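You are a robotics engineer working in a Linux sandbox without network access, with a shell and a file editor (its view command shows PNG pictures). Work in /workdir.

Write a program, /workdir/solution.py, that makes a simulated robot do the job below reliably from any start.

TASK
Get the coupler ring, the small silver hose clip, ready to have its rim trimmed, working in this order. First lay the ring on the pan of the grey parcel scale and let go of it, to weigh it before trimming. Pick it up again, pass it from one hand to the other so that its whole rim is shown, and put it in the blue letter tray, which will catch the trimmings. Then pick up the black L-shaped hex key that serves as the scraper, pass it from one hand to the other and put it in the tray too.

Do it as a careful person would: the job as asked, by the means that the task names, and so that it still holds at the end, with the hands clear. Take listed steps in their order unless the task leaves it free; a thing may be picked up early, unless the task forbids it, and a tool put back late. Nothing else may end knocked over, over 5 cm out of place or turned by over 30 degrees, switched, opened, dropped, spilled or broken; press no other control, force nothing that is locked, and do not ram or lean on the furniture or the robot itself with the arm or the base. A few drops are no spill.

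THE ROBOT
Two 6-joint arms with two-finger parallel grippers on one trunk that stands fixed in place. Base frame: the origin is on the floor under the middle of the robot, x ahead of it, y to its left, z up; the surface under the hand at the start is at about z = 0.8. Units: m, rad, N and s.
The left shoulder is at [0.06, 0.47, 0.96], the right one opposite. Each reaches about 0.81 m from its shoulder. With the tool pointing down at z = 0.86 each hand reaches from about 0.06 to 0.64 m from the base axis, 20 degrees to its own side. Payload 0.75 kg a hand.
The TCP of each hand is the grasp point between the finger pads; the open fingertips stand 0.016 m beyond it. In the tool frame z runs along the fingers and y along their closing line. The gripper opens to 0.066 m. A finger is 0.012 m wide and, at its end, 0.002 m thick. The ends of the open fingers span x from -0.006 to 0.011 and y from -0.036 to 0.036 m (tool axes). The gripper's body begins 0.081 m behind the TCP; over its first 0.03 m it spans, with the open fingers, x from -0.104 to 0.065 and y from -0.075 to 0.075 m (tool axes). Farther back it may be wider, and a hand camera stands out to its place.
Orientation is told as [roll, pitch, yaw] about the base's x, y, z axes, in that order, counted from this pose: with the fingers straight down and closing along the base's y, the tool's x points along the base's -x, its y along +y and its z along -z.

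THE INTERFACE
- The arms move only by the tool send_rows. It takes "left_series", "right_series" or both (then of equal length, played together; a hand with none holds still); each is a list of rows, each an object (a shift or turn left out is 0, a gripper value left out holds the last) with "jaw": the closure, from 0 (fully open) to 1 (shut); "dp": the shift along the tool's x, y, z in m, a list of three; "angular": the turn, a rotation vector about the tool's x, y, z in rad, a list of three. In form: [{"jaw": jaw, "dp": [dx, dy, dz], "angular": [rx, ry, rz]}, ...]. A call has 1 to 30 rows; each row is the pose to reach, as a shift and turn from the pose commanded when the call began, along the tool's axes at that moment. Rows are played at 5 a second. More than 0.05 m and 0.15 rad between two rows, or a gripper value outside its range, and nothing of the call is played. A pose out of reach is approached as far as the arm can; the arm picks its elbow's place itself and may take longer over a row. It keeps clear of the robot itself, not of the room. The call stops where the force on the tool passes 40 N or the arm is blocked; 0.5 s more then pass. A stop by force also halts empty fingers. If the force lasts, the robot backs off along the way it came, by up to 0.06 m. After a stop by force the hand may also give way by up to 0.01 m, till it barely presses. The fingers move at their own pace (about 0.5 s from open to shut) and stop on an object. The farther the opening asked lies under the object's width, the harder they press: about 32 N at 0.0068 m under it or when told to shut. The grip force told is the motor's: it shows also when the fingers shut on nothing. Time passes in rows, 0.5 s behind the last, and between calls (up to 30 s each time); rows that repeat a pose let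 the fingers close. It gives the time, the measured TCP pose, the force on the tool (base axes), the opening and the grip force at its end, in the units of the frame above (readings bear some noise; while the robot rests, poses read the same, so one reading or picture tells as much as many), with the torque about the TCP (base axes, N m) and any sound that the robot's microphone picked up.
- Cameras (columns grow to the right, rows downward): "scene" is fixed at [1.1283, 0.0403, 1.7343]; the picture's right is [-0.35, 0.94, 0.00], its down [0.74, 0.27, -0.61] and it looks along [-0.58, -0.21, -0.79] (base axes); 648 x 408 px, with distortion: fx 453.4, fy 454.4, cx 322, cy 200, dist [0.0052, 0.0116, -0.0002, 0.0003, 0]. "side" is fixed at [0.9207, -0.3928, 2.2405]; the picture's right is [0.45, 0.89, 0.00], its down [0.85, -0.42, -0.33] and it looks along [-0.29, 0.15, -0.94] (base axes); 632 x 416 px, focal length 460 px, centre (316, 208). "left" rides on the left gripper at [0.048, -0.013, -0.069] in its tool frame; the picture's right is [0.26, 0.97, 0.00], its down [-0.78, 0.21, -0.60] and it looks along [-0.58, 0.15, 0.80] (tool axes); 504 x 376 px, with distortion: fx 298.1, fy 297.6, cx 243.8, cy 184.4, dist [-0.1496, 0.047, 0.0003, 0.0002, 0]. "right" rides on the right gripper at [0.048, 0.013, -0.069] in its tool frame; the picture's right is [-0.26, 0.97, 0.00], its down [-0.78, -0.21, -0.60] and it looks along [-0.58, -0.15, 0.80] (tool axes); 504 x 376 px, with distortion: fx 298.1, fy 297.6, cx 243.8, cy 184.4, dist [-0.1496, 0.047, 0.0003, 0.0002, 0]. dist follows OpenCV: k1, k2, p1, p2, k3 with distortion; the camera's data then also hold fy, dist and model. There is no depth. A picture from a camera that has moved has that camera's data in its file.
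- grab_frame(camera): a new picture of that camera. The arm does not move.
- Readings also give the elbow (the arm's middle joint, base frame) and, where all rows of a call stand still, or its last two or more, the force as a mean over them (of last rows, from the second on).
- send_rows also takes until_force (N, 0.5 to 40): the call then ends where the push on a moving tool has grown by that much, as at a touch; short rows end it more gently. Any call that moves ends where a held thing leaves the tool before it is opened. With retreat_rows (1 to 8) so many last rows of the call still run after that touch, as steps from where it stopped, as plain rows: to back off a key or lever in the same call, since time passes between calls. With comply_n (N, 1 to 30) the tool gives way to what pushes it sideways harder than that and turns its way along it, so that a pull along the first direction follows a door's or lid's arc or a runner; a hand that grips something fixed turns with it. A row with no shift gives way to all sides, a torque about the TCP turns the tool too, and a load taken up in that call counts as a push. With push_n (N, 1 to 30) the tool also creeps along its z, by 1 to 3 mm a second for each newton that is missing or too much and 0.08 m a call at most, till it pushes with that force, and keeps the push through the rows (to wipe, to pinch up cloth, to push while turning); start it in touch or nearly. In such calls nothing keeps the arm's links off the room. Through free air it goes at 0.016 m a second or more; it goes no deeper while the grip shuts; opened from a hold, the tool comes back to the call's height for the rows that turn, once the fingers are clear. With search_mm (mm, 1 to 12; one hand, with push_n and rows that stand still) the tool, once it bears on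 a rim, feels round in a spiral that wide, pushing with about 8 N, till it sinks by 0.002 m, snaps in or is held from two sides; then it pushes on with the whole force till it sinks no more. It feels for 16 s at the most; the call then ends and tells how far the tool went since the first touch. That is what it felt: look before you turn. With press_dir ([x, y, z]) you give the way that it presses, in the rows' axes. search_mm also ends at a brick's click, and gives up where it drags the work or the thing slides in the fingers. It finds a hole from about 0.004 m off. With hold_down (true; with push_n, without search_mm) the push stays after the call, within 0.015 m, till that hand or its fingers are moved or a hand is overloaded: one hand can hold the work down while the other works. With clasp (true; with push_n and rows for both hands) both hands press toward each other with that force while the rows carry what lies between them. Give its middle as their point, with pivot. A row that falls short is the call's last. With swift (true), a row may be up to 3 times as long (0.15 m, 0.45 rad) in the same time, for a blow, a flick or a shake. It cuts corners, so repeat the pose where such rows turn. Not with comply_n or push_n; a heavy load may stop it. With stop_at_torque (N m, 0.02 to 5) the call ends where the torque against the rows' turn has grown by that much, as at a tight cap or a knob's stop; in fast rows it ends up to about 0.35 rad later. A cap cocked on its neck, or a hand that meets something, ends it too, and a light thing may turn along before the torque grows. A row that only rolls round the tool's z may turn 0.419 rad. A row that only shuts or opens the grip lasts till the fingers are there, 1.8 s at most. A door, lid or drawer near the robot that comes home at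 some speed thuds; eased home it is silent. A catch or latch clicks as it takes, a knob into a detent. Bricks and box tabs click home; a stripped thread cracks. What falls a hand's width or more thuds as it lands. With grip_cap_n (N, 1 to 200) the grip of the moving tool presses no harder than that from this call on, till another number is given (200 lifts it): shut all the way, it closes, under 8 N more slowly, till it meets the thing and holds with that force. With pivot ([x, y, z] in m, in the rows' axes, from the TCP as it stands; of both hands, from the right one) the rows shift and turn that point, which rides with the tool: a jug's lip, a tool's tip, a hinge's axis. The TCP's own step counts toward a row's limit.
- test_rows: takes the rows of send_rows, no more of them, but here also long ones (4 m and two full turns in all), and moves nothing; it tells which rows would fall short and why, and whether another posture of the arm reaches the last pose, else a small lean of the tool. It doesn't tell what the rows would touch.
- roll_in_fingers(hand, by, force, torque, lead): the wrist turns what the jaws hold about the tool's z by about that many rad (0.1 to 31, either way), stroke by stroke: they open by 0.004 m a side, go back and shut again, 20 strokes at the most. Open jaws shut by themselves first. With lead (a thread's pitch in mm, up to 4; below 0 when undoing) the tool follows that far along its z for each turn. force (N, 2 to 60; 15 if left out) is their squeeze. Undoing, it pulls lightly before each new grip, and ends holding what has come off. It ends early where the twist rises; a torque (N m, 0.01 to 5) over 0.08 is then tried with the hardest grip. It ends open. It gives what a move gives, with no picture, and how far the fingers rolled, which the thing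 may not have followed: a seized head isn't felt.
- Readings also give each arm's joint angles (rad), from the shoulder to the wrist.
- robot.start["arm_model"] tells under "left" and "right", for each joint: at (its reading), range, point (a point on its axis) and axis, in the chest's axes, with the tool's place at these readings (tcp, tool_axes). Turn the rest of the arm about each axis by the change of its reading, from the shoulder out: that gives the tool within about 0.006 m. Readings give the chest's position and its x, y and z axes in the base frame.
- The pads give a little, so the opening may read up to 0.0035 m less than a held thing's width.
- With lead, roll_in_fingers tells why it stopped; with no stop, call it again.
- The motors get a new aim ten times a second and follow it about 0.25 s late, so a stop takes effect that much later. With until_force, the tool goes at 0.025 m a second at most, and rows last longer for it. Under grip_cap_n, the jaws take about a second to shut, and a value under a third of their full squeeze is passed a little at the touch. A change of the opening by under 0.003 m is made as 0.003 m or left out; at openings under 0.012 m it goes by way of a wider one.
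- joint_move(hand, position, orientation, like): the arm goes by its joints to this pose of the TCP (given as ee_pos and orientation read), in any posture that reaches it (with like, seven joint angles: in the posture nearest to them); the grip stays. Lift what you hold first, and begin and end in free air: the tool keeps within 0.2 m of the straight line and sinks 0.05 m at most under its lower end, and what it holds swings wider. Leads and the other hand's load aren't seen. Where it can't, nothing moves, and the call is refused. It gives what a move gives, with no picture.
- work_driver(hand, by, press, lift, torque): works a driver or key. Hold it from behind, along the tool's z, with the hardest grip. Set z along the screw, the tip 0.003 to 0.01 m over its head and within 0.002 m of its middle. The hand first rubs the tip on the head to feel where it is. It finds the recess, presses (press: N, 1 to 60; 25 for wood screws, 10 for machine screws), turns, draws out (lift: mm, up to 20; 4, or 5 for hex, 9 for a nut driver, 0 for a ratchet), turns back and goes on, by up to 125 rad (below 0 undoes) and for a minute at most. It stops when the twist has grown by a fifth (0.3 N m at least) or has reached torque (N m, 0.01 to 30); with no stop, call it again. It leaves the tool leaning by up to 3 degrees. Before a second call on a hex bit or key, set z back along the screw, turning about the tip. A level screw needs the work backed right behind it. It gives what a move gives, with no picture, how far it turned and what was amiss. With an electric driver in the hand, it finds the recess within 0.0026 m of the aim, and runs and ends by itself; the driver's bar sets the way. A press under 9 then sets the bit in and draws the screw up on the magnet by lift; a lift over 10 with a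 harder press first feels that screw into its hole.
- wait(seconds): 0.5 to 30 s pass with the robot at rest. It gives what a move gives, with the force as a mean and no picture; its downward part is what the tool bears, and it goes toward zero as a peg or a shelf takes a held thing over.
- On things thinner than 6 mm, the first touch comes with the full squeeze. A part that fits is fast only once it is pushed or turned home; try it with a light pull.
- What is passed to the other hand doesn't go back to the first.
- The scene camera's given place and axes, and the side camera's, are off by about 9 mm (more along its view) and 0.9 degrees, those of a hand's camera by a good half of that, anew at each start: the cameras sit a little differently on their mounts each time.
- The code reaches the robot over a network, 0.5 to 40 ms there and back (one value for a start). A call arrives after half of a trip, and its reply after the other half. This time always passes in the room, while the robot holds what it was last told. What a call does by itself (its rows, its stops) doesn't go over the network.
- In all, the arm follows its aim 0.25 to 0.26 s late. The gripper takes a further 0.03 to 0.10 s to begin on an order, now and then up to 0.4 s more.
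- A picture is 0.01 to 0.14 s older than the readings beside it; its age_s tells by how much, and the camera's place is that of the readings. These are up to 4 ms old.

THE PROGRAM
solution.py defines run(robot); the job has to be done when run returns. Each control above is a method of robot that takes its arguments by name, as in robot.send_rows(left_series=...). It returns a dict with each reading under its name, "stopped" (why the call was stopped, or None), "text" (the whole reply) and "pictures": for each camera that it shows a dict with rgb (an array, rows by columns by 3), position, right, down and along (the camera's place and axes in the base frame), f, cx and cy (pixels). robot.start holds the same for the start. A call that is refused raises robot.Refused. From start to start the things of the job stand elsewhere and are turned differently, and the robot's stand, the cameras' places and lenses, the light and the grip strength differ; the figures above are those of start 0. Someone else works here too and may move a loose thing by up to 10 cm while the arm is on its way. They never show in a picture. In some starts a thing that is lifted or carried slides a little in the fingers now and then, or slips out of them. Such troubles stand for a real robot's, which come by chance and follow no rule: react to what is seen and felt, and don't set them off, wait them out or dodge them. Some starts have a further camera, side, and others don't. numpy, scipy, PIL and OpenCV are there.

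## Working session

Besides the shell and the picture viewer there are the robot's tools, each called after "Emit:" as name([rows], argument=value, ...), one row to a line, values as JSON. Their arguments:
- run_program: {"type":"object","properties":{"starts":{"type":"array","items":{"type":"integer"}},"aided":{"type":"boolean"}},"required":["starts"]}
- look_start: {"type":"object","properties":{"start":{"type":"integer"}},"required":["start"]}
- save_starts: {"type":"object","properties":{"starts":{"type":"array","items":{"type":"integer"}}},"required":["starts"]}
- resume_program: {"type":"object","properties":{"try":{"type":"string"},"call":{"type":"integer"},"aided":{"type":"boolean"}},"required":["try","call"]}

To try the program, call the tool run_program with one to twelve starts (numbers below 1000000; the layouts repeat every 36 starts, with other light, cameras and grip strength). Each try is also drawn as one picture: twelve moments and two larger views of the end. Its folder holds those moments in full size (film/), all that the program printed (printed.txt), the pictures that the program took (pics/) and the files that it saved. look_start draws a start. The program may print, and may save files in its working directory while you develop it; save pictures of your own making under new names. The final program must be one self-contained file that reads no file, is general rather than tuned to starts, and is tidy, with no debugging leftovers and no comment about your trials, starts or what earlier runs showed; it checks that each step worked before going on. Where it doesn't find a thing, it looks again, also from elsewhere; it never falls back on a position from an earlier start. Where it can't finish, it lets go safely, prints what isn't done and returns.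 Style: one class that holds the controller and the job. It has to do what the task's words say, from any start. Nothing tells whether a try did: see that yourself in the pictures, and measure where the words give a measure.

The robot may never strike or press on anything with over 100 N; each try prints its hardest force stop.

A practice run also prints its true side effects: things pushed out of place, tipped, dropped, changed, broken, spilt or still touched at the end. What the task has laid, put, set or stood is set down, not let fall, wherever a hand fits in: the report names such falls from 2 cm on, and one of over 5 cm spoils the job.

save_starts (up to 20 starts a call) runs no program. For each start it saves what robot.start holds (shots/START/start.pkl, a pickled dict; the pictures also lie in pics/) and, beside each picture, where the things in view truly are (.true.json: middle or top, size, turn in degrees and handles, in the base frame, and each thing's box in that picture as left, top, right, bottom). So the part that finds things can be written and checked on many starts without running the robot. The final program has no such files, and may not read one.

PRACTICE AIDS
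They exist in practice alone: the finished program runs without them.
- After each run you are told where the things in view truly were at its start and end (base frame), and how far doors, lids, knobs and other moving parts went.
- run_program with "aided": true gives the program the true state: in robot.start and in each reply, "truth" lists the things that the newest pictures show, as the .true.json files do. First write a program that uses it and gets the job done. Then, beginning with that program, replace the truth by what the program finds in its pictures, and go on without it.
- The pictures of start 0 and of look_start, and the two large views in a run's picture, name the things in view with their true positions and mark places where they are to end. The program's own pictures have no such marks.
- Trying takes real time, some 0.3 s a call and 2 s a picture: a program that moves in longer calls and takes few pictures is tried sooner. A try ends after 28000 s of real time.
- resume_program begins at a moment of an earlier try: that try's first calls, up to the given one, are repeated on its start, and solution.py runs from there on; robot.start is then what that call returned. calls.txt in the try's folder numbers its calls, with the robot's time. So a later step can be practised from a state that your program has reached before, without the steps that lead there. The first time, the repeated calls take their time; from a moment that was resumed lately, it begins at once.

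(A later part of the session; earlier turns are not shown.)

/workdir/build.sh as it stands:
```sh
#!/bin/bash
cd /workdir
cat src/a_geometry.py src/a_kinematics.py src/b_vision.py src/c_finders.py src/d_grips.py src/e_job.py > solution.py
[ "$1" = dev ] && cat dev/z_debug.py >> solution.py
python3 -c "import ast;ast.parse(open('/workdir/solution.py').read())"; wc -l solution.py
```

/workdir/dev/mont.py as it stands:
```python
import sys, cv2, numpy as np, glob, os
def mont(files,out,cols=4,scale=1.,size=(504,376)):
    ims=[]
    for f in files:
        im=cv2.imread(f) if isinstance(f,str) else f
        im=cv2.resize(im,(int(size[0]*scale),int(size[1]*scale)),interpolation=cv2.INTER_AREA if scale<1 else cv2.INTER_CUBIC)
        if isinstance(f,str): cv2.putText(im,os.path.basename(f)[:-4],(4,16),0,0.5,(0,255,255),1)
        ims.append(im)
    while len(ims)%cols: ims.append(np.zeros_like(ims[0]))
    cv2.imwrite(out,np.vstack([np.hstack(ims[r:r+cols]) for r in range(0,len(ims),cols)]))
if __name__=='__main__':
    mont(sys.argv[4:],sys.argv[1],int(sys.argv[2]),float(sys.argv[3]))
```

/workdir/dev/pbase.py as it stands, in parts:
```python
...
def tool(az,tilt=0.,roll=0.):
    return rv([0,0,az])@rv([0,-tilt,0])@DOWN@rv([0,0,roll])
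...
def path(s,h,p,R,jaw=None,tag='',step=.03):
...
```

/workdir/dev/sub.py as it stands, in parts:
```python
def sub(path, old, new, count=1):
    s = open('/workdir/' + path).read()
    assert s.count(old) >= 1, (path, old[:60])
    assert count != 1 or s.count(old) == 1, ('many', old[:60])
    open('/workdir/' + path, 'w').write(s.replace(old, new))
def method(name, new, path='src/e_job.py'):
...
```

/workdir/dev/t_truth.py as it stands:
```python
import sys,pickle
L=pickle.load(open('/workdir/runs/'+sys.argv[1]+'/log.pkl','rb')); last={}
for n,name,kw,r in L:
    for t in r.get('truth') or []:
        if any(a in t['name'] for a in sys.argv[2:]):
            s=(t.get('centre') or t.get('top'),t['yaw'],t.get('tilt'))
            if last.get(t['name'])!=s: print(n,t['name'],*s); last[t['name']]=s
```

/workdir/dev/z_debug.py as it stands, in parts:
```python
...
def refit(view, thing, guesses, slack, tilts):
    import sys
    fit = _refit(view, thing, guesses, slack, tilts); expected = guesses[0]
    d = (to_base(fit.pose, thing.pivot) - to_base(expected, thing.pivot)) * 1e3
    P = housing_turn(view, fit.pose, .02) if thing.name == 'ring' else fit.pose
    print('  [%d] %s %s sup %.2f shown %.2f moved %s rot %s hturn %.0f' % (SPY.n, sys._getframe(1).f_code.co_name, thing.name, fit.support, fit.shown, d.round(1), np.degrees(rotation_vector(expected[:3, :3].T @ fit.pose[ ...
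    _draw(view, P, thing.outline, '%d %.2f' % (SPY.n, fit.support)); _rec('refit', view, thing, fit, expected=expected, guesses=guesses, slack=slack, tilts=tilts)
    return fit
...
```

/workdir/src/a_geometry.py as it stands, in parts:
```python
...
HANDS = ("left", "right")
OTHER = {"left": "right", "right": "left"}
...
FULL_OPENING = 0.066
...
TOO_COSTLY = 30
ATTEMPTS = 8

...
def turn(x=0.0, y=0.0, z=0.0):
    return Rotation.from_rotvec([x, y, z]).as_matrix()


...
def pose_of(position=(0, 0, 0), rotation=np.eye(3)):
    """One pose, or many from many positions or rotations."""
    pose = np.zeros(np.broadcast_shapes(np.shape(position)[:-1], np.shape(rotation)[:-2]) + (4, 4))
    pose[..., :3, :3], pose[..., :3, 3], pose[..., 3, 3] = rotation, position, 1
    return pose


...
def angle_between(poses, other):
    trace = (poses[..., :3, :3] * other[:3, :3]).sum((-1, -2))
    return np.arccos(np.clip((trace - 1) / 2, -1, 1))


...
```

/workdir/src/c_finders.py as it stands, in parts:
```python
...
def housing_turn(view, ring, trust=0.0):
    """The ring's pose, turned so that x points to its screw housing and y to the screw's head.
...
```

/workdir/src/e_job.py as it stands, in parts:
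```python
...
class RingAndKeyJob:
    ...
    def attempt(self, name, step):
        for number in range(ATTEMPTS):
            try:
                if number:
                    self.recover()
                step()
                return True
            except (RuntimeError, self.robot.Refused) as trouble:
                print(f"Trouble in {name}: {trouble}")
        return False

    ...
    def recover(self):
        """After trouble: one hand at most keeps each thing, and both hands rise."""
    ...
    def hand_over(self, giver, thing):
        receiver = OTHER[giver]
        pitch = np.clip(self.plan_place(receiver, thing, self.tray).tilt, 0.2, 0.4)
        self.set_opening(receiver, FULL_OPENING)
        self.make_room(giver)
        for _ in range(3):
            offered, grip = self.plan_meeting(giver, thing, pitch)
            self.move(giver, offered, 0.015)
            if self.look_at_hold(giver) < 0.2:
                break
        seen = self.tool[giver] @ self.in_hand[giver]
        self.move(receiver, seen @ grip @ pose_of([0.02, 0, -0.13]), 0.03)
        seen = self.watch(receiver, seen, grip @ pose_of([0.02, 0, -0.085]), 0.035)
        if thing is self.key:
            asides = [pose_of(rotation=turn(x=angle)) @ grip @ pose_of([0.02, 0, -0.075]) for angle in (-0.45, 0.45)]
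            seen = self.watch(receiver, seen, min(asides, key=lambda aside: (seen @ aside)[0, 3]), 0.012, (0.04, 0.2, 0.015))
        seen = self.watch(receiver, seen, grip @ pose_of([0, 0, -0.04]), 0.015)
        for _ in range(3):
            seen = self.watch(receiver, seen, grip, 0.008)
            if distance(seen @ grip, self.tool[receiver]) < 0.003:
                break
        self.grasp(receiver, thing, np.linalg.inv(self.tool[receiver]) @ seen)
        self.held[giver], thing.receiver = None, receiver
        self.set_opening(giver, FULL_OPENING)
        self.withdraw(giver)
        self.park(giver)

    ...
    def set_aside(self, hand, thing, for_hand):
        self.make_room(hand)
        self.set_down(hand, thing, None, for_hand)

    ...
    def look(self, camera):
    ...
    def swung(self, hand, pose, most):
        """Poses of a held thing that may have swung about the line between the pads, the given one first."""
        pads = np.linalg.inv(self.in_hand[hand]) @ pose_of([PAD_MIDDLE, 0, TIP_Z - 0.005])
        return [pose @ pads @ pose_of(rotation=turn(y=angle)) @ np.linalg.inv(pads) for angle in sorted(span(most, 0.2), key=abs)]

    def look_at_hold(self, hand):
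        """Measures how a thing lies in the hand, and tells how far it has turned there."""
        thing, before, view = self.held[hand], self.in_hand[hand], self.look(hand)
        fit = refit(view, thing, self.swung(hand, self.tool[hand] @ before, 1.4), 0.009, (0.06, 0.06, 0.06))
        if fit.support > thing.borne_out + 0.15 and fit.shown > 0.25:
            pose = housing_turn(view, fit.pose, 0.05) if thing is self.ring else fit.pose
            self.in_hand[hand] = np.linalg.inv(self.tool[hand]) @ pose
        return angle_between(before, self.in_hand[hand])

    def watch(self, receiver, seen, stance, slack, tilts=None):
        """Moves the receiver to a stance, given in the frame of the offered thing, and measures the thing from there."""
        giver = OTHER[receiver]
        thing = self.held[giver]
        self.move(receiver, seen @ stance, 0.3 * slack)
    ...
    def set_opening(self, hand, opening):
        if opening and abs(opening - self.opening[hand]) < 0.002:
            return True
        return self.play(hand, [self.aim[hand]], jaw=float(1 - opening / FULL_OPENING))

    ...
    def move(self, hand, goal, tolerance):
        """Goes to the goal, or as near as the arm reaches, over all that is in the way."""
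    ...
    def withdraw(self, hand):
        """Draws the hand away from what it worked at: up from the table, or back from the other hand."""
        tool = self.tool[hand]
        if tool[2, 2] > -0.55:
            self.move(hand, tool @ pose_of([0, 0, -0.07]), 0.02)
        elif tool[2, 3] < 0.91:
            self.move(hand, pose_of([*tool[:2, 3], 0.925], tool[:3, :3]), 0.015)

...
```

```bash
cd /workdir && awk '/pick_up.*key/{f=1} f' runs/009_start0/dbg.txt | cut -c1-170 | head -64; echo; awk '/pick_up.*key/{f=1} f' runs/009_start9/dbg.txt | cut -c1-170 | head -40
```

```text
[156] t265 pick_up left key
  [160] look_closer key sup 0.92 shown 1.00 moved [13.1 -6.   0.6] rot [-0.  0.  3.] hturn 3
  [163] look_closer key sup 0.87 shown 1.00 moved [6.7 3.1 2.7] rot [-0. -1.  1.] hturn 1
  [166] look_closer key sup 0.93 shown 1.00 moved [-2.7 -2.4 -0.6] rot [-1. -0.  0.] hturn 0
  [173] touched, off goal mm [-0.1 -0.8  0.2] tilt 5
  [174] grasp w 0.0044 in hand [20.5 -0.  14.2]
   !! call 175 send_rows stopped in row 6 (left hand): the held thing left the tool; the commanded pose is now the measured one |  []
Trouble in passing the key and putting it in the tray: the key slipped out of the left hand
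[177] t294 recover 
[179] t297 find key
  [182] sight key q 0.81 sup 0.92 shown 1.00 at [ 0.304 -0.096  0.798] off [11. -0. -5.]
[182] t303 survey right tray
    box now [ 0.748 -0.167]
[182] t303 pick_up left key
  [185] look_closer key sup 0.94 shown 1.00 moved [4.3 2.9 0.6] rot [-0.  0.  0.] hturn 0
  [187] look_closer key sup 0.91 shown 1.00 moved [4.9 2.4 2.4] rot [-1. -0.  0.] hturn 0
  [190] look_closer key sup 0.92 shown 1.00 moved [-1.1 -2.2 -0.5] rot [-1. -0.  0.] hturn 0
  [198] touched, off goal mm [-0.5 -1.5 -0.2] tilt 5
  [199] grasp w 0.0044 in hand [20.5 -0.  14.1]
  [201] look_at_hold key sup 0.76 shown 0.38 moved [ 1.3  0.7 -0.9] rot [ 1. 22.  6.] hturn 6
[201] t326 hand_over left key
  [204] look_at_hold key sup 0.70 shown 0.39 moved [-0.2 -1.8  0.4] rot [-0.  1.  1.] hturn 1
  [208] watch key sup 0.78 shown 0.75 moved [24.9 17.9 25.1] rot [ 3. -0. -5.] hturn -5
  [212] watch key sup 0.48 shown 1.00 moved [-7.4 -6.7 -0.7] rot [-0.  8.  1.] hturn 1
  [214] watch key sup 0.45 shown 0.78 moved [-3.3 12.2  7.9] rot [ 1. -0.  0.] hturn 0
  [216] watch key sup 0.25 shown 0.89 moved [0.5 1.9 0.2] rot [ 0. -0. -0.] hturn -0
Trouble in passing the key and putting it in the tray: the right hand doesn't see the key in the other hand
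[216] t352 recover 
[218] t356 hand_over left key
  [222] look_at_hold key sup 0.63 shown 0.73 moved [ 3.  -1.5  4.9] rot [ 2. 45.  1.] hturn 2
  [224] look_at_hold key sup 0.75 shown 0.38 moved [-3.7  4.5 -6.1] rot [ -2. -46.  -2.] hturn -1
  [226] look_at_hold key sup 0.74 shown 0.38 moved [-0.1 -1.2 -0.8] rot [0. 1. 0.] hturn 0
  [230] watch key sup 0.53 shown 0.76 moved [26.4  9.5 22.4] rot [ 0. -0. -5.] hturn -5
  [233] watch key sup 0.60 shown 1.00 moved [-4.9 -2.8  2.7] rot [ 0. -1.  1.] hturn 1
  [235] watch key sup 0.50 shown 0.80 moved [-1.5  9.5  5.5] rot [ 2. -0.  0.] hturn 0
  [237] watch key sup 0.27 shown 0.89 moved [-6.3 -1.   0.8] rot [ 1. -0.  2.] hturn 2
Trouble in passing the key and putting it in the tray: the right hand doesn't see the key in the other hand
[237] t387 recover 
[239] t391 hand_over left key
  [243] look_at_hold key sup 0.58 shown 0.96 moved [-1.5 -5.7 10.3] rot [ 2. 38.  6.] hturn 8
  [247] watch key sup 0.50 shown 0.80 moved [26.4  5.7 18.5] rot [ 0. -0. -5.] hturn -5
  [250] watch key sup 0.52 shown 1.00 moved [-4.1 -0.2 -0.3] rot [ 1. -2.  0.] hturn 0
  [252] watch key sup 0.50 shown 0.82 moved [-3.   9.5  4.8] rot [ 2. -0. -1.] hturn -1
  [254] watch key sup 0.29 shown 0.91 moved [-6.4 -2.5 -0.8] rot [0. 0. 2.] hturn 2
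Trouble in passing the key and putting it in the tray: the right hand doesn't see the key in the other hand
[254] t415 recover 
[256] t419 hand_over left key
  [260] look_at_hold key sup 0.70 shown 0.36 moved [-0.4 -1.2 -0.5] rot [0. 1. 0.] hturn 0
  [264] watch key sup 0.51 shown 0.79 moved [29.1 30.9 12.1] rot [ 0. -0. -6.] hturn -6
  [267] watch key sup 0.39 shown 0.92 moved [12.3 -0.5  5.7] rot [ 0. -3. -0.] hturn -0
Trouble in passing the key and putting it in the tray: the right hand doesn't see the key in the other hand
[267] t438 recover 
[269] t442 hand_over left key
  [273] look_at_hold key sup 0.70 shown 0.36 moved [ 0.5  1.5 -3.4] rot [ 0.  1. -0.] hturn -0
  [277] watch key sup 0.59 shown 0.74 moved [26.2 14.5 23.9] rot [ 0. -0. -5.] hturn -5
  [280] watch key sup 0.45 shown 1.00 moved [7.9 1.2 1.7] rot [ -1. -11.  -1.] hturn -1
  [282] watch key sup 0.29 shown 1.00 moved [-13.1  -6.8 -10.3] rot [-0.  0.  1.] hturn 1
Trouble in passing the key and putting it in the tray: the right hand doesn't see the key in the other hand
[282] t466 recover 
[284] t470 hand_over left key
  [288] look_at_hold key sup 0.60 shown 0.93 moved [-0.4 -5.6  7.9] rot [ 3. 45.  5.] hturn 9
  [292] watch key sup 0.57 shown 0.75 moved [28.  13.1 24.1] rot [ 0. -0. -5.] hturn -5
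  [295] watch key sup 0.42 shown 1.00 moved [-0.5  0.4 -4.4] rot [-0. -2. -0.] hturn -0
Trouble in passing the key and putting it in the tray: the right hand doesn't see the key in the other hand

[103] t183 pick_up left key
  [105] look_closer key sup 0.79 shown 1.00 moved [ 4.5  5.9 -3.4] rot [ 0.  0. -1.] hturn -1
  [107] look_closer key sup 0.72 shown 1.00 moved [4.4 4.1 5.9] rot [0. 0. 1.] hturn 1
  [110] look_closer key sup 0.75 shown 1.00 moved [ 0.3 -0.   3.3] rot [ 0. -1. -0.] hturn -0
  [118] touched, off goal mm [-1.8 -0.4 -3.4] tilt 0
  [119] grasp w 0.0045 in hand [20.5  0.  14.3]
  [121] look_at_hold key sup 0.38 shown 0.54 moved [ 0.8 -5.2  2.6] rot [ 0. -1. -0.] hturn -0
[121] t204 hand_over left key
  [124] look_at_hold key sup 0.64 shown 0.46 moved [-0.   2.5 -0.9] rot [ 1. -2. -1.] hturn -1
  [128] watch key sup 0.68 shown 0.95 moved [ 20.3 -11.6   9. ] rot [1. 0. 0.] hturn 0
  [131] watch key sup 0.87 shown 1.00 moved [  0.3  -6.3 -10.7] rot [1. 2. 1.] hturn 1
  [133] watch key sup 0.67 shown 0.82 moved [-2.1  5.9  8.4] rot [ 1. -0. -0.] hturn -0
  [135] watch key sup 0.81 shown 0.95 moved [-1.9 -1.  -2.2] rot [1. 0. 0.] hturn 0
  [139] watch key sup 0.80 shown 0.91 moved [ 0.4 -0.8 -0.1] rot [ 0.  0. -0.] hturn -0
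  [140] grasp w 0.0038 in hand [54.8 -0.6 -5.2]
[144] t241 put right key tray
  place cost 2.5 tilt 12 at [ 0.609 -0.171  0.822]
  [148] look_at_hold key sup 0.89 shown 0.40 moved [ 1.3  2.7 -3.1] rot [-1.  1. -0.] hturn -0
  [155] touched, off goal mm [-1.1  0.   3.1] tilt 12
[157] t259 find key right
  [160] sight key q 0.72 sup 0.86 shown 1.00 at [ 0.607 -0.161  0.808] off [-10.  11.   1.]
  [160] box tray sup 0.83 shown 0.65 at [ 0.668 -0.098  0.801] tilt 3.9
Done: passing the key and putting it in the tray
[160] t263 find ring
  [162] sight ring q 0.21 sup 0.52 shown 1.00 at [ 0.581 -0.12   0.808] off [-2.  2.  3.]
[162] t267 find key
  [164] sight key q 0.62 sup 0.85 shown 1.00 at [ 0.608 -0.16   0.807] off [ 1.  1. -1.]
Done: checking the tray
calls 165 cpu 53 lag {'left': [[4.0, 26.0, 12.0, 1.0, 3.0, 5.0], [-2.0, 9.0, -1.0, -8.0, -0.0, -1.0]], 'right': [[3.0, 29.0, 6.0, 10.0, 5.0, -1.0], [2.0, 9.0, -5.0, -2.0,
```

```bash
cd /workdir && python3 dev/mont.py v/a.png 3 1 runs/009_start0/ov_{201,208,212,214,216,233}.jpg runs/009_start9/ov_{128,131,139}.jpg; python3 dev/t_truth.py 009_start0 key | sed -n 1,14p
```

```text
1 hex key [0.303, -0.105, 0.802] -147.0 0
174 hex key [0.303, -0.106, 0.802] -147.0 0
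175 hex key [0.321, -0.1, 0.802] -141.0 0
199 hex key [0.321, -0.1, 0.802] -142.0 0
200 hex key [0.319, -0.092, 0.902] -141.0 1
202 hex key [0.378, -0.045, 0.938] -12.0 54
203 hex key [0.401, 0.009, 0.972] 75.0 66
205 hex key [0.401, 0.009, 0.973] 75.0 66
207 hex key [0.401, 0.01, 0.973] 75.0 66
209 hex key [0.401, 0.01, 0.974] 75.0 66
213 hex key [0.401, 0.01, 0.975] 75.0 66
215 hex key [0.401, 0.01, 0.975] 74.0 66
217 hex key [0.401, 0.01, 0.976] 74.0 66
218 hex key [0.406, 0.075, 1.003] 74.0 66
```

View /workdir/v/a.png

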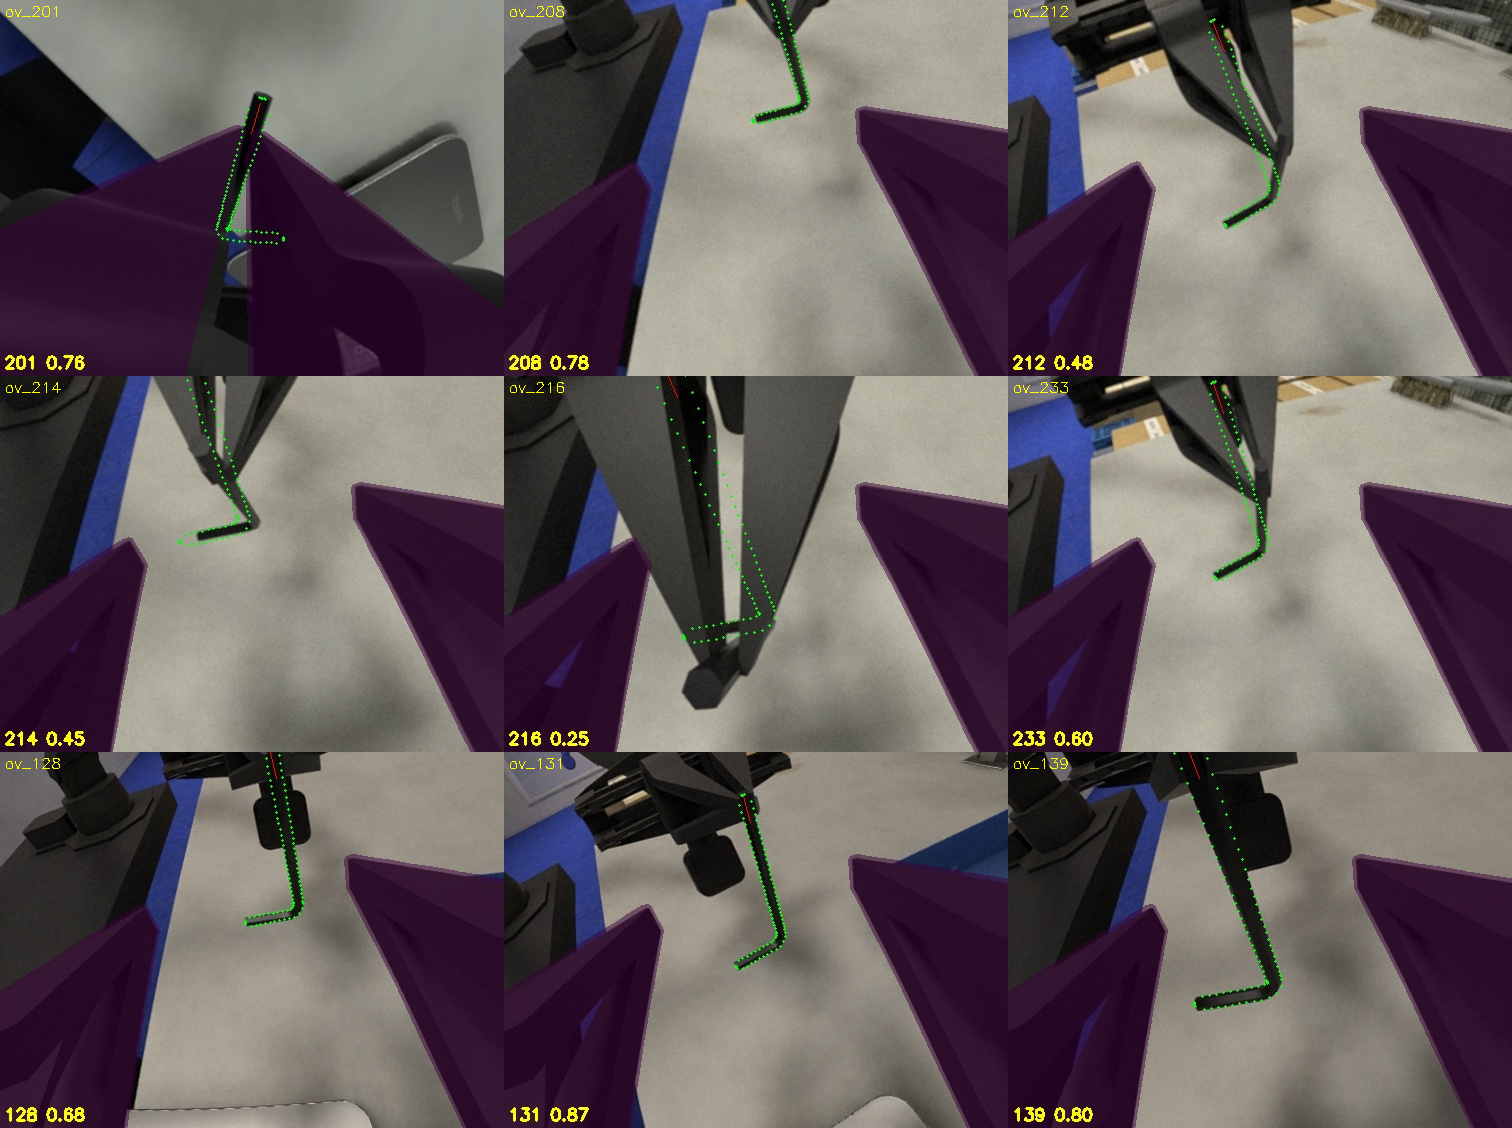

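```bash
cd /workdir && sed -n 1,60p runs/009_start0/dbg.txt | cut -c1-170; python3 dev/t_truth.py 009_start0 ring scale | sed -n 1,24p
```

```text
  [4] box scale sup 0.81 shown 1.00 at [ 0.329 -0.268  0.801] tilt 0.4
  [4] box scale sup 0.84 shown 1.00 at [ 0.319 -0.266  0.799] tilt 0.4
  [4] box tray sup 0.84 shown 1.00 at [ 0.742 -0.175  0.796] tilt 0.1
  [4] box tray sup 0.83 shown 1.00 at [ 0.742 -0.174  0.796] tilt 0.2
[4] t2 survey right tray
  [7] box tray sup 0.80 shown 0.71 at [ 0.751 -0.16   0.797] tilt 1.9
    box now [ 0.748 -0.167]
[7] t15 survey left scale
  [10] box scale sup 0.83 shown 1.00 at [ 0.32  -0.279  0.789] tilt 2.5
    box now [ 0.322 -0.288]
Done: getting ready
[10] t23 find ring
  [12] sight ring q 0.25 sup 0.65 shown 1.00 at [0.335 0.021 0.805] off [-0. 16. -1.]
[12] t32 survey left scale
    box now [ 0.322 -0.288]
[12] t32 pick_up left ring
  [14] look_closer ring sup 0.72 shown 1.00 moved [11.1  0.   5.5] rot [-0.  1. -0.] hturn -0
  [16] look_closer ring sup 0.68 shown 1.00 moved [3.1 2.  0.5] rot [-1.  1.  0.] hturn 4
  [18] look_closer ring sup 0.60 shown 1.00 moved [-1.4 -1.2 -2.8] rot [-1. -0.  0.] hturn -4
  [23] touched, off goal mm [-0.5  0.2  0.7] tilt 30
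  [24] grasp w 0.0404 in hand [ 3.5 -0.  12.5]
  [26] look_at_hold ring sup 0.81 shown 0.78 moved [-2.2 -1.  -0.7] rot [ 3. -3. -0.] hturn -0
[26] t58 put left ring scale
  place cost 13.7 tilt 48 at [ 0.294 -0.232  0.841]
  [29] look_at_hold ring sup 0.79 shown 0.80 moved [ 0.8 -1.2 -0.6] rot [ 1. -1.  0.] hturn 0
  [45] touched, off goal mm [ 0.4 -2.4 -8.9] tilt 48
[47] t83 find ring left
  [50] sight ring q 0.21 sup 0.55 shown 1.00 at [ 0.28  -0.247  0.821] off [-18.  -3.  -3.]
  [50] box scale sup 0.83 shown 1.00 at [ 0.323 -0.28   0.788] tilt 2.2
Trouble in weighing the ring: the ring hasn't come to lie in its place at the scale
[50] t86 recover 
[50] t86 find ring
  [53] sight ring q 0.45 sup 0.74 shown 1.00 at [ 0.275 -0.236  0.822] off [-5. 12.  1.]
[53] t94 survey left scale
    box now [ 0.341 -0.277]
[53] t94 pick_up left ring
  [57] look_closer ring sup 0.70 shown 1.00 moved [22.9 -9.9 -9.2] rot [ 0.  1. -0.] hturn -8
  [59] look_closer ring sup 0.81 shown 1.00 moved [ 2.7 -0.4  1.6] rot [-1. -2. -0.] hturn -0
  [61] look_closer ring sup 0.79 shown 1.00 moved [-0.2 -0.3  0.5] rot [-1. -1. -0.] hturn -12
  [68] touched, off goal mm [ 0.3 -1.9  2.9] tilt 50
  [69] grasp w 0.0396 in hand [ 3.5 -0.  13.1]
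  [71] look_at_hold ring sup 0.77 shown 0.72 moved [-0.7  2.  -2. ] rot [ 1. -0.  0.] hturn 16
[71] t126 put left ring scale
  place cost 9.8 tilt 48 at [ 0.313 -0.229  0.836]
  [74] look_at_hold ring sup 0.81 shown 0.69 moved [-0.2  0.1 -0.1] rot [-0.  0.  0.] hturn 4
  [83] touched, off goal mm [ 0.4 -0.9 -4.1] tilt 48
[86] t143 find ring left
  [89] sight ring q 0.22 sup 0.56 shown 1.00 at [ 0.299 -0.237  0.819] off [-17.  -3.  -5.]
  [89] box scale sup 0.88 shown 0.75 at [ 0.319 -0.266  0.797] tilt 1.9
Done: weighing the ring
[90] t151 find ring
  [93] sight ring q 0.46 sup 0.74 shown 1.00 at [ 0.294 -0.224  0.822] off [-5. 14.  3.]
[93] t158 survey right tray
    box now [ 0.748 -0.167]
[93] t158 pick_up left ring
  [97] look_closer ring sup 0.69 shown 1.00 moved [21.1 -8.9 -8.2] rot [ 0. -1.  0.] hturn 4
  [99] look_closer ring sup 0.81 shown 1.00 moved [ 3.  -1.6  0.7] rot [-0. -2.  0.] hturn 4
  [101] look_closer ring sup 0.78 shown 1.00 moved [-0.1  0.3  0.7] rot [-1. -1. -0.] hturn -12
  [108] touched, off goal mm [ 0.4 -1.8  3. ] tilt 50
  [109] grasp w 0.0390 in hand [ 3.5 -0.  13.1]
1 parcel scale pan [0.353, -0.27, 0.818] -90.0 NoneTraceback (most recent call last):
  File "/workdir/dev/t_truth.py", line 6, in <module>
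    s=(t.get('centre') or t.get('top'),t['yaw'],t.get('tilt'))
                                       ~^^^^^^^
KeyError: 'yaw'
```

```bash
cd /workdir && sed -i "s/t\['yaw'\]/t.get('yaw')/" dev/t_truth.py && python3 dev/t_truth.py 009_start0 ring scale | awk '$1<112' | tail -22; python3 dev/mont.py v/a.png 3 1 runs/009_start0/ov_{010,050,053,089,093,101}.jpg
```

```text
1 parcel scale pan [0.353, -0.27, 0.818] -90.0 None
1 parcel scale tare button [0.249, -0.325, 0.819] None None
1 parcel scale [0.335, -0.27, 0.809] -90.0 0
```

View /workdir/v/a.png

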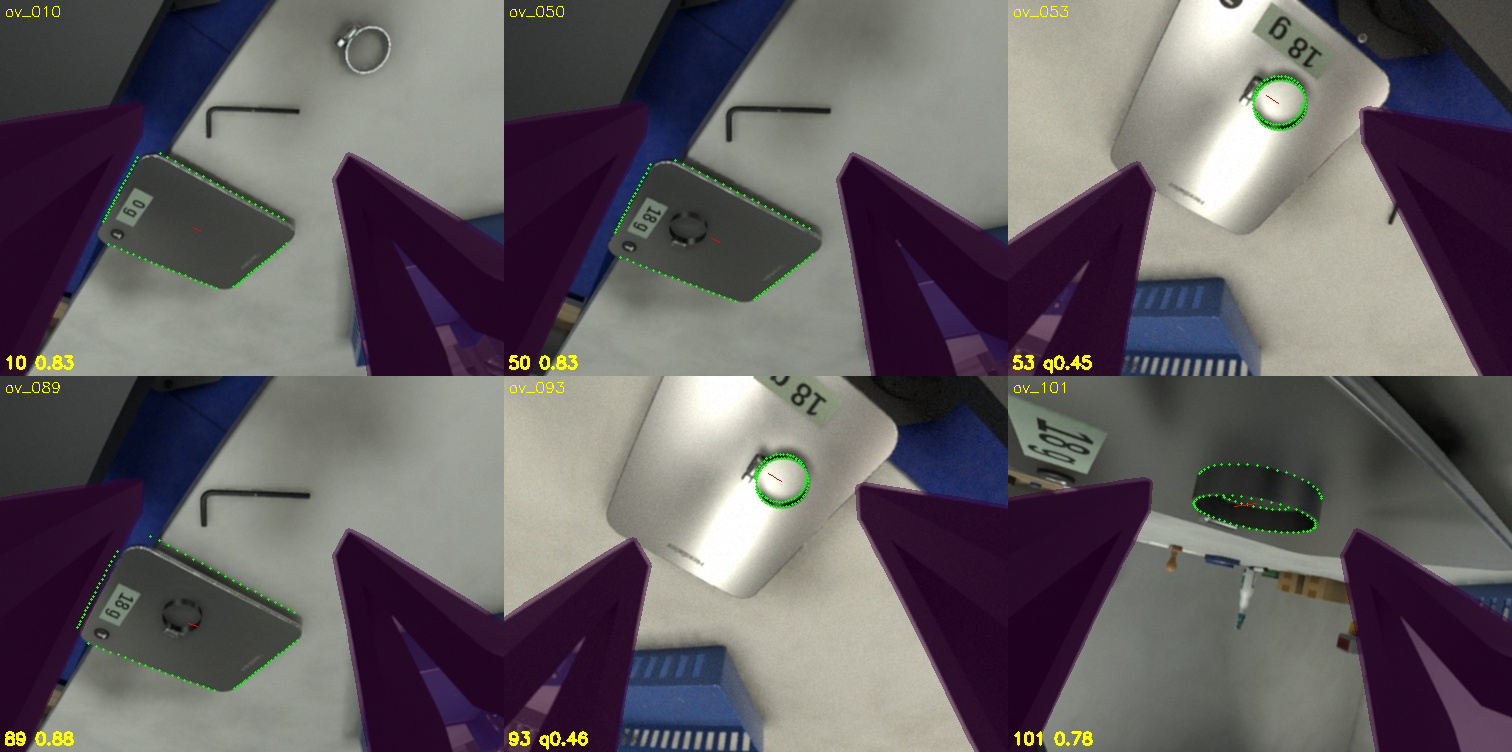

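```bash
cd /workdir && cat dev/sub.py && cat > /tmp/e1.py <<'E'
import sys; sys.path.insert(0,'/workdir/dev')
from sub import sub, method
P='/workdir/src/e_job.py'
method('look_at_hold','''    def look_at_hold(self, hand):
        """Measures how the ring lies in the hand, and tells how far it has turned there.

        The key, black before black fingers, can only be measured by the other hand.
        """
        if self.held[hand] is not self.ring:
            return 0.0
        ring, before, view = self.ring, self.in_hand[hand], self.look(hand)
        fit = refit(view, ring, self.swung(hand, self.tool[hand] @ before, 1.4), 0.009, (0.06, 0.06, 0.06))
        if fit.support > ring.borne_out + 0.15 and fit.shown > 0.25:
            self.in_hand[hand] = np.linalg.inv(self.tool[hand]) @ housing_turn(view, fit.pose, 0.05)
        return angle_between(before, self.in_hand[hand])
''',P)
method('watch','''    def watch(self, receiver, seen, stance, slack, swing, tilts=None):
        """Moves the receiver to a stance, given in the frame of the offered thing, and measures the thing from there."""
        giver = OTHER[receiver]
        thing = self.held[giver]
        self.move(receiver, seen @ stance, 0.3 * slack)
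        fit = refit(self.look(receiver), thing, self.swung(giver, seen, swing), slack, tilts or thing.tilts)
        if fit.support < thing.borne_out:
            raise RuntimeError(f"the {receiver} hand doesn't see the {thing.name} in the other hand")
        return fit.pose
''',P)
sub(P,'''        seen = self.watch(receiver, seen, grip @ pose_of([0.02, 0, -0.085]), 0.035)
        if thing is self.key:
            asides = [pose_of(rotation=turn(x=angle)) @ grip @ pose_of([0.02, 0, -0.075]) for angle in (-0.45, 0.45)]
            seen = self.watch(receiver, seen, min(asides, key=lambda aside: (seen @ aside)[0, 3]), 0.012, (0.04, 0.2, 0.015))
        seen = self.watch(receiver, seen, grip @ pose_of([0, 0, -0.04]), 0.015)
        for _ in range(3):
            seen = self.watch(receiver, seen, grip, 0.008)
''','''        swing = 0.2 if thing is self.ring else 0.0
        seen = self.watch(receiver, seen, grip @ pose_of([0.02, 0, -0.085]), 0.035, swing)
        if thing is self.key:
            # How the key is pitched in the fingers shows only from aside.
            asides = [pose_of(rotation=turn(x=angle)) @ grip @ pose_of([0.02, 0, -0.075]) for angle in (-0.45, 0.45)]
            aside = min(asides, key=lambda stance: (seen @ stance)[0, 3])
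            seen = self.watch(receiver, seen, aside, 0.018, 0.4, (0.04, 0.15, 0.015))
        seen = self.watch(receiver, seen, grip @ pose_of([0, 0, -0.04]), 0.018, swing)
        for _ in range(3):
            seen = self.watch(receiver, seen, grip, 0.008, swing)
''')
sub(P,'''                if number:
                    self.recover()
''','''                if number:
                    self.recover(afresh=number % 3 == 0)
''')
method('recover','''    def recover(self, afresh):
        """After trouble the hands draw back; to begin afresh, they also lay down what they hold."""
        for hand in HANDS:
            if self.held[hand] is None:
                self.set_opening(hand, min(self.opening[hand] + 0.016, FULL_OPENING))
                self.withdraw(hand)
        for hand in HANDS:
            if self.held[hand]:
                self.withdraw(hand)
                if afresh:
                    self.set_aside(hand, self.held[hand], hand)
''',P)
sub('/workdir/src/a_geometry.py','ATTEMPTS = 8','ATTEMPTS = 12')
E
python3 /tmp/e1.py && ./build.sh dev && python3 dev/names.py | cut -c1-150
```

```text
def sub(path, old, new, count=1):
    s = open('/workdir/' + path).read()
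    assert s.count(old) >= 1, (path, old[:60])
    assert count != 1 or s.count(old) == 1, ('many', old[:60])
    open('/workdir/' + path, 'w').write(s.replace(old, new))
def method(name, new, path='src/e_job.py'):
    import re
    s = open('/workdir/' + path).read()
    ind = '    ' if new.lstrip('\n').startswith('    ') else ''
    m = re.search(r'^%sdef %s\(.*?(?=^%s(def |# ----)|^def |\Z)' % (ind, name, ind), s, re.S | re.M)
    assert m, name
    body = new.strip('\n') + ('\n\n' if ind else '\n\n\n') if new.strip() else ''
    open('/workdir/' + path, 'w').write(s[:m.start()] + body + s[m.end():])Traceback (most recent call last):
  File "/tmp/e1.py", line 4, in <module>
    method('look_at_hold','''    def look_at_hold(self, hand):
    ~~~~~~^^^^^^^^^^^^^^^^^^^^^^^^^^^^^^^^^^^^^^^^^^^^^^^^^^^^
            """Measures how the ring lies in the hand, and tells how far it has turned there.
            ^^^^^^^^^^^^^^^^^^^^^^^^^^^^^^^^^^^^^^^^^^^^^^^^^^^^^^^^^^^^^^^^^^^^^^^^^^^^^^^^^
    ...<9 lines>...
            return angle_between(before, self.in_hand[hand])
            ^^^^^^^^^^^^^^^^^^^^^^^^^^^^^^^^^^^^^^^^^^^^^^^^
    ''',P)
    ^^^^^^
  File "/workdir/dev/sub.py", line 8, in method
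    s = open('/workdir/' + path).read()
        ~~~~^^^^^^^^^^^^^^^^^^^^
FileNotFoundError: [Errno 2] No such file or directory: '/workdir//workdir/src/e_job.py'
```

```bash
cd /workdir && sed -i "s#P='/workdir/src/e_job.py'#P='src/e_job.py'#; s#'/workdir/src/a_geometry.py'#'src/a_geometry.py'#; s#^sub(P,'''                if number:#sub(P,'''                if number:#" /tmp/e1.py && sed -i "s#^sub(P,'''        seen = self.watch(receiver, seen, grip @ pose_of(\[0.02, 0, -0.085#&#" /tmp/e1.py && python3 /tmp/e1.py && ./build.sh dev && python3 dev/names.py | cut -c1-150
```

```text
1414 solution.py
undefined set()
no such attr set() unused methods set()
unused set()
long lines 20
```

Emit:
run_program(starts=[0,6,2,3,4,7], aided=true)

```text
start 0: the program ran to its end; ended at 2415 s after 1077 calls; force stops 4, the hardest at 41 N; side effects: none; picture: runs/010_start0/film.png
truly, at the start (base frame, m): hose clip middle [0.337, 0.019, 0.806], turned -90.0 degrees; parcel scale pan top [0.353, -0.27, 0.818], turned -90.0 degrees; rack letter tray top [0.751, -0.181, 0.804], turned 48.0 degrees; hex key middle [0.303, -0.105, 0.802], turned -147.0 degrees; parcel scale tare button middle [0.249, -0.325, 0.819], slid to -0.0 (shut 0.0, open 0.002); parcel scale middle [0.335, -0.27, 0.809], turned -90.0 degrees
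truly, at the end (base frame, m): hose clip middle [0.664, -0.193, 0.809], turned 54.0 degrees; parcel scale pan top [0.352, -0.269, 0.818], turned -91.0 degrees; rack letter tray top [0.75, -0.179, 0.804], turned 47.0 degrees; hex key middle [0.596, -0.127, 0.806], turned -106.0 degrees; parcel scale tare button middle [0.247, -0.322, 0.819], slid to -0.0 (shut 0.0, open 0.002); parcel scale middle [0.334, -0.269, 0.809], turned -91.0 degrees
truly, parts that move: parcel scale tare button slides from 0 (shut) to 2 (open) mm: -0 at the start, -0 to -0 on the way, -0 at the end; station stop button slides from 0 (shut) to 4 (open) mm: -0 at the start, -0 to -0 on the way, -0 at the end; station emergency stop slides from 0 (shut) to 7 (open) mm: 0 at the start, 0 to 0 on the way, 0 at the end; station start button slides from 0 (shut) to 4 (open) mm: -0 at the start, -0 to -0 on the way, -0 at the end; direction switch turns from 0 (shut) to 90 (open) degrees: 0 at the start, 0 to 0 on the way, 0 at the end; barcode scanner trigger turns from 0 (shut) to 12 (open) degrees: -0 at the start, -0 to -0 on the way, -0 at the end
16 Trouble in weighing the ring: the ring is no longer where it was
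58 Trouble in weighing the ring: the ring hasn't come to lie in its place at the scale
286 Trouble in passing the key and putting it in the tray: the key hasn't come to lie in its place at the tray
347 Trouble in passing the key and putting it in the tray: the key is no longer where it was
426 Trouble in passing the key and putting it in the tray: the right hand shut to 0.0000 m, so not on the key
500 Trouble in passing the key and putting it in the tray: the right hand shut to 0.0000 m, so not on the key
582 Trouble in passing the key and putting it in the tray: the right hand shut to 0.0000 m, so not on the key
647 Trouble in passing the key and putting it in the tray: the key is no longer where it was
725 Trouble in passing the key and putting it in the tray: the right hand shut to 0.0000 m, so not on the key
804 Trouble in passing the key and putting it in the tray: the right hand shut to 0.0000 m, so not on the key
872 Trouble in passing the key and putting it in the tray: the key is no longer where it was
930 Trouble in passing the key and putting it in the tray: the key is no longer where it was
1001 Trouble in passing the key and putting it in the tray: the right hand shut to 0.0000 m, so not on the key
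1074 Trouble in passing the key and putting it in the tray: the key is no longer where it was
1077 Not done: passing the key and putting it in the tray; checking the tray

start 6: the program ran to its end; ended at 1132 s after 511 calls; force stops 2, the hardest at 46 N; side effects: none; picture: runs/010_start6/film.png
truly, at the start (base frame, m): hose clip middle [0.343, 0.272, 0.806], turned 44.0 degrees; parcel scale pan top [0.343, 0.003, 0.818], turned -90.0 degrees; rack letter tray top [0.723, 0.151, 0.804], turned -47.0 degrees; hex key middle [0.37, 0.161, 0.802], turned 78.0 degrees; parcel scale tare button middle [0.239, -0.052, 0.819], slid to -0.0 (shut 0.0, open 0.002); parcel scale middle [0.325, 0.003, 0.809], turned -90.0 degrees
truly, at the end (base frame, m): hose clip middle [0.669, 0.191, 0.809], turned -165.0 degrees; parcel scale pan top [0.343, 0.003, 0.818], turned -90.0 degrees; rack letter tray top [0.726, 0.156, 0.804], turned -47.0 degrees; hex key middle [0.6, 0.135, 0.806], turned 113.0 degrees; parcel scale tare button middle [0.239, -0.051, 0.819], slid to -0.0 (shut 0.0, open 0.002)
truly, parts that move: parcel scale tare button slides from 0 (shut) to 2 (open) mm: -0 at the start, -0 to -0 on the way, -0 at the end; main switch turns from 0 (shut) to 90 (open) degrees: 90 at the start, 90 to 90 on the way, 90 at the end; direction switch turns from 0 (shut) to 90 (open) degrees: 0 at the start, 0 to 0 on the way, 0 at the end; station start button slides from 0 (shut) to 4 (open) mm: -0 at the start, -0 to -0 on the way, -0 at the end; station stop button slides from 0 (shut) to 4 (open) mm: -0 at the start, -0 to -0 on the way, -0 at the end; station emergency stop slides from 0 (shut) to 7 (open) mm: 0 at the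 start, 0 to 0 on the way, 0 at the end
solution.py:1396: RuntimeWarning: invalid value encountered in arccos
  print('  [%d] touched, off goal mm %s tilt %.0f' % (SPY.n, ((self.tool[hand] - goal)[:3, 3] * 1e3).round(1), np.degrees(np.arccos(-goal[2, 2]))))
140 Trouble in passing the key and putting it in the tray: the left hand doesn't see the key in the other hand
157 Trouble in passing the key and putting it in the tray: the left hand shut to 0.0096 m, so not on the key
225 Trouble in passing the key and putting it in the tray: the key hasn't come to lie in its place at the tray
250 Trouble in passing the key and putting it in the tray: the key is no longer where it was
282 Trouble in passing the key and putting it in the tray: the key is no longer where it was
316 Trouble in passing the key and putting it in the tray: the key is no longer where it was
357 Trouble in passing the key and putting it in the tray: the left hand shut to 0.0000 m, so not on the key
397 Trouble in passing the key and putting it in the tray: the left hand met something above the key
428 Trouble in passing the key and putting it in the tray: the key is no longer where it was
455 Trouble in passing the key and putting it in the tray: the key is no longer where it was
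482 Trouble in passing the key and putting it in the tray: the key is no longer where it was
509 Trouble in passing the key and putting it in the tray: the key is no longer where it was
511 Not done: passing the key and putting it in the tray; checking the tray

start 2: the program ran to its end; ended at 336 s after 189 calls; force stops 0; side effects: none; picture: runs/010_start2/film.png
truly, at the start (base frame, m): hose clip middle [0.297, 0.11, 0.806], turned -118.0 degrees; parcel scale pan top [0.343, -0.254, 0.818], turned -90.0 degrees; rack letter tray top [0.748, -0.145, 0.804], turned -22.0 degrees; hex key middle [0.327, -0.105, 0.802], turned -28.0 degrees; parcel scale middle [0.325, -0.254, 0.809], turned -90.0 degrees; parcel scale tare button middle [0.239, -0.309, 0.819], slid to -0.0 (shut 0.0, open 0.002)
truly, at the end (base frame, m): hose clip middle [0.651, -0.245, 0.809], turned 116.0 degrees; parcel scale pan top [0.343, -0.254, 0.818], turned -90.0 degrees; rack letter tray top [0.745, -0.144, 0.804], turned -23.0 degrees; hex key middle [0.651, -0.209, 0.806], turned 69.0 degrees; parcel scale tare button middle [0.239, -0.309, 0.819], slid to -0.0 (shut 0.0, open 0.002); parcel scale middle [0.325, -0.254, 0.809], turned -90.0 degrees
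truly, parts that move: parcel scale tare button slides from 0 (shut) to 2 (open) mm: -0 at the start, -0 to -0 on the way, -0 at the end; station stop button slides from 0 (shut) to 4 (open) mm: -0 at the start, -0 to -0 on the way, -0 at the end; station start button slides from 0 (shut) to 4 (open) mm: -0 at the start, -0 to -0 on the way, -0 at the end; station emergency stop slides from 0 (shut) to 7 (open) mm: 0 at the start, 0 to 0 on the way, 0 at the end; direction switch turns from 0 (shut) to 90 (open) degrees: 0 at the start, 0 to 0 on the way, 0 at the end; main switch turns from 0 (shut) to 90 (open) degrees: 90 at the start, 90 to 90 on the way, 90 at the end

start 3: the program ran to its end; ended at 278 s after 168 calls; force stops 0; side effects: none; picture: runs/010_start3/film.png
truly, at the start (base frame, m): hose clip middle [0.24, 0.063, 0.806], turned 81.0 degrees; parcel scale pan top [0.383, -0.22, 0.818], turned -90.0 degrees; rack letter tray top [0.724, -0.168, 0.804], turned -173.0 degrees; hex key middle [0.297, -0.039, 0.802], turned 3.0 degrees; parcel scale tare button middle [0.279, -0.275, 0.819], slid to -0.0 (shut 0.0, open 0.002); parcel scale middle [0.365, -0.22, 0.809], turned -90.0 degrees
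truly, at the end (base frame, m): hose clip middle [0.694, -0.217, 0.809], turned 8.0 degrees; parcel scale pan top [0.383, -0.22, 0.818], turned -90.0 degrees; rack letter tray top [0.729, -0.164, 0.804], turned -173.0 degrees; hex key middle [0.715, -0.271, 0.806], turned 43.0 degrees; parcel scale tare button middle [0.279, -0.275, 0.819], slid to -0.0 (shut 0.0, open 0.002); parcel scale middle [0.365, -0.22, 0.809], turned -90.0 degrees
truly, parts that move: parcel scale tare button slides from 0 (shut) to 2 (open) mm: -0 at the start, -0 to -0 on the way, -0 at the end; station emergency stop slides from 0 (shut) to 7 (open) mm: 0 at the start, 0 to 0 on the way, 0 at the end; station stop button slides from 0 (shut) to 4 (open) mm: -0 at the start, -0 to -0 on the way, -0 at the end; station start button slides from 0 (shut) to 4 (open) mm: -0 at the start, -0 to -0 on the way, -0 at the end; barcode scanner trigger turns from 0 (shut) to 12 (open) degrees: -0 at the start, -0 to -0 on the way, -0 at the end; direction switch turns from 0 (shut) to 90 (open) degrees: 0 at the start, 0 to 0 on the way, 0 at the end

start 4: the program ran to its end; ended at 2166 s after 1002 calls; force stops 0; side effects: none; picture: runs/010_start4/film.png
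truly, at the start (base frame, m): hose clip middle [0.337, 0.156, 0.806], turned -116.0 degrees; parcel scale pan top [0.343, -0.259, 0.818], turned -90.0 degrees; rack letter tray top [0.71, -0.125, 0.804], turned 47.0 degrees; hex key middle [0.289, 0.039, 0.802], turned -5.0 degrees; parcel scale middle [0.325, -0.259, 0.809], turned -90.0 degrees; parcel scale tare button middle [0.239, -0.314, 0.819], slid to -0.0 (shut 0.0, open 0.002)
truly, at the end (base frame, m): hose clip middle [0.634, -0.142, 0.809], turned -77.0 degrees; parcel scale pan top [0.345, -0.258, 0.818], turned -89.0 degrees; rack letter tray top [0.712, -0.127, 0.804], turned 47.0 degrees; hex key middle [0.209, -0.015, 0.788], turned 106.0 degrees; parcel scale tare button middle [0.241, -0.314, 0.819], slid to -0.0 (shut 0.0, open 0.002); parcel scale middle [0.327, -0.258, 0.809], turned -89.0 degrees
truly, parts that move: parcel scale tare button slides from 0 (shut) to 2 (open) mm: -0 at the start, -0 to -0 on the way, -0 at the end; station stop button slides from 0 (shut) to 4 (open) mm: -0 at the start, -0 to -0 on the way, -0 at the end; station emergency stop slides from 0 (shut) to 7 (open) mm: 0 at the start, 0 to 0 on the way, 0 at the end; station start button slides from 0 (shut) to 4 (open) mm: -0 at the start, -0 to -0 on the way, -0 at the end; direction switch turns from 0 (shut) to 90 (open) degrees: 0 at the start, 0 to 0 on the way, 0 at the end; main switch turns from 0 (shut) to 90 (open) degrees: 90 at the start, 90 to 90 on the way, 90 at the end; barcode scanner trigger turns from 0 (shut) to 12 (open) degrees: -0 at the start, -0 to -0 on the way, -0 at the end
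69 Trouble in passing the ring and putting it in the tray: the ring slipped out of the left hand
solution.py:1396: RuntimeWarning: invalid value encountered in arccos
  print('  [%d] touched, off goal mm %s tilt %.0f' % (SPY.n, ((self.tool[hand] - goal)[:3, 3] * 1e3).round(1), np.degrees(np.arccos(-goal[2, 2]))))
187 Trouble in passing the key and putting it in the tray: the key slipped out of the left hand
266 Trouble in passing the key and putting it in the tray: the right hand shut to 0.0000 m, so not on the key
340 Trouble in passing the key and putting it in the tray: the right hand shut to 0.0000 m, so not on the key
415 Trouble in passing the key and putting it in the tray: the right hand shut to 0.0000 m, so not on the key
488 Trouble in passing the key and putting it in the tray: the right hand shut to 0.0000 m, so not on the key
562 Trouble in passing the key and putting it in the tray: the right hand shut to 0.0000 m, so not on the key
636 Trouble in passing the key and putting it in the tray: the right hand shut to 0.0000 m, so not on the key
708 Trouble in passing the key and putting it in the tray: the right hand shut to 0.0000 m, so not on the key
782 Trouble in passing the key and putting it in the tray: the right hand shut to 0.0000 m, so not on the key
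855 Trouble in passing the key and putting it in the tray: the right hand shut to 0.0000 m, so not on the key
927 Trouble in passing the key and putting it in the tray: the right hand shut to 0.0000 m, so not on the key
999 Trouble in passing the key and putting it in the tray: the right hand shut to 0.0000 m, so not on the key
1002 Not done: passing the key and putting it in the tray; checking the tray

start 7: the program ran to its end; ended at 337 s after 190 calls; force stops 0; side effects: none; picture: runs/010_start7/film.png
truly, at the start (base frame, m): hose clip middle [0.412, 0.233, 0.806], turned -65.0 degrees; parcel scale pan top [0.343, -0.064, 0.818], turned -90.0 degrees; rack letter tray top [0.683, 0.157, 0.804], turned -115.0 degrees; hex key middle [0.345, 0.114, 0.802], turned -126.0 degrees; parcel scale middle [0.325, -0.064, 0.809], turned -90.0 degrees; parcel scale tare button middle [0.239, -0.119, 0.819], slid to -0.0 (shut 0.0, open 0.002); letter tray middle [0.683, 0.157, 0.832], turned -115.0 degrees
truly, at the end (base frame, m): hose clip middle [0.609, 0.156, 0.809], turned 32.0 degrees; parcel scale pan top [0.343, -0.064, 0.818], turned -90.0 degrees; rack letter tray top [0.685, 0.156, 0.804], turned -115.0 degrees; hex key middle [0.622, 0.204, 0.806], turned -29.0 degrees; parcel scale tare button middle [0.239, -0.119, 0.819], slid to -0.0 (shut 0.0, open 0.002); parcel scale middle [0.325, -0.064, 0.809], turned -90.0 degrees
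truly, parts that move: parcel scale tare button slides from 0 (shut) to 2 (open) mm: -0 at the start, -0 to -0 on the way, -0 at the end; station start button slides from 0 (shut) to 4 (open) mm: -0 at the start, -0 to -0 on the way, -0 at the end; direction switch turns from 0 (shut) to 90 (open) degrees: 0 at the start, 0 to 0 on the way, 0 at the end; station stop button slides from 0 (shut) to 4 (open) mm: -0 at the start, -0 to -0 on the way, -0 at the end; station emergency stop slides from 0 (shut) to 7 (open) mm: 0 at the start, 0 to 0 on the way, 0 at the end; main switch turns from 0 (shut) to 90 (open) degrees: 90 at the start, 90 to 90 on the way, 90 at the end
53 Trouble in passing the ring and putting it in the tray: the ring is no longer where it was
```

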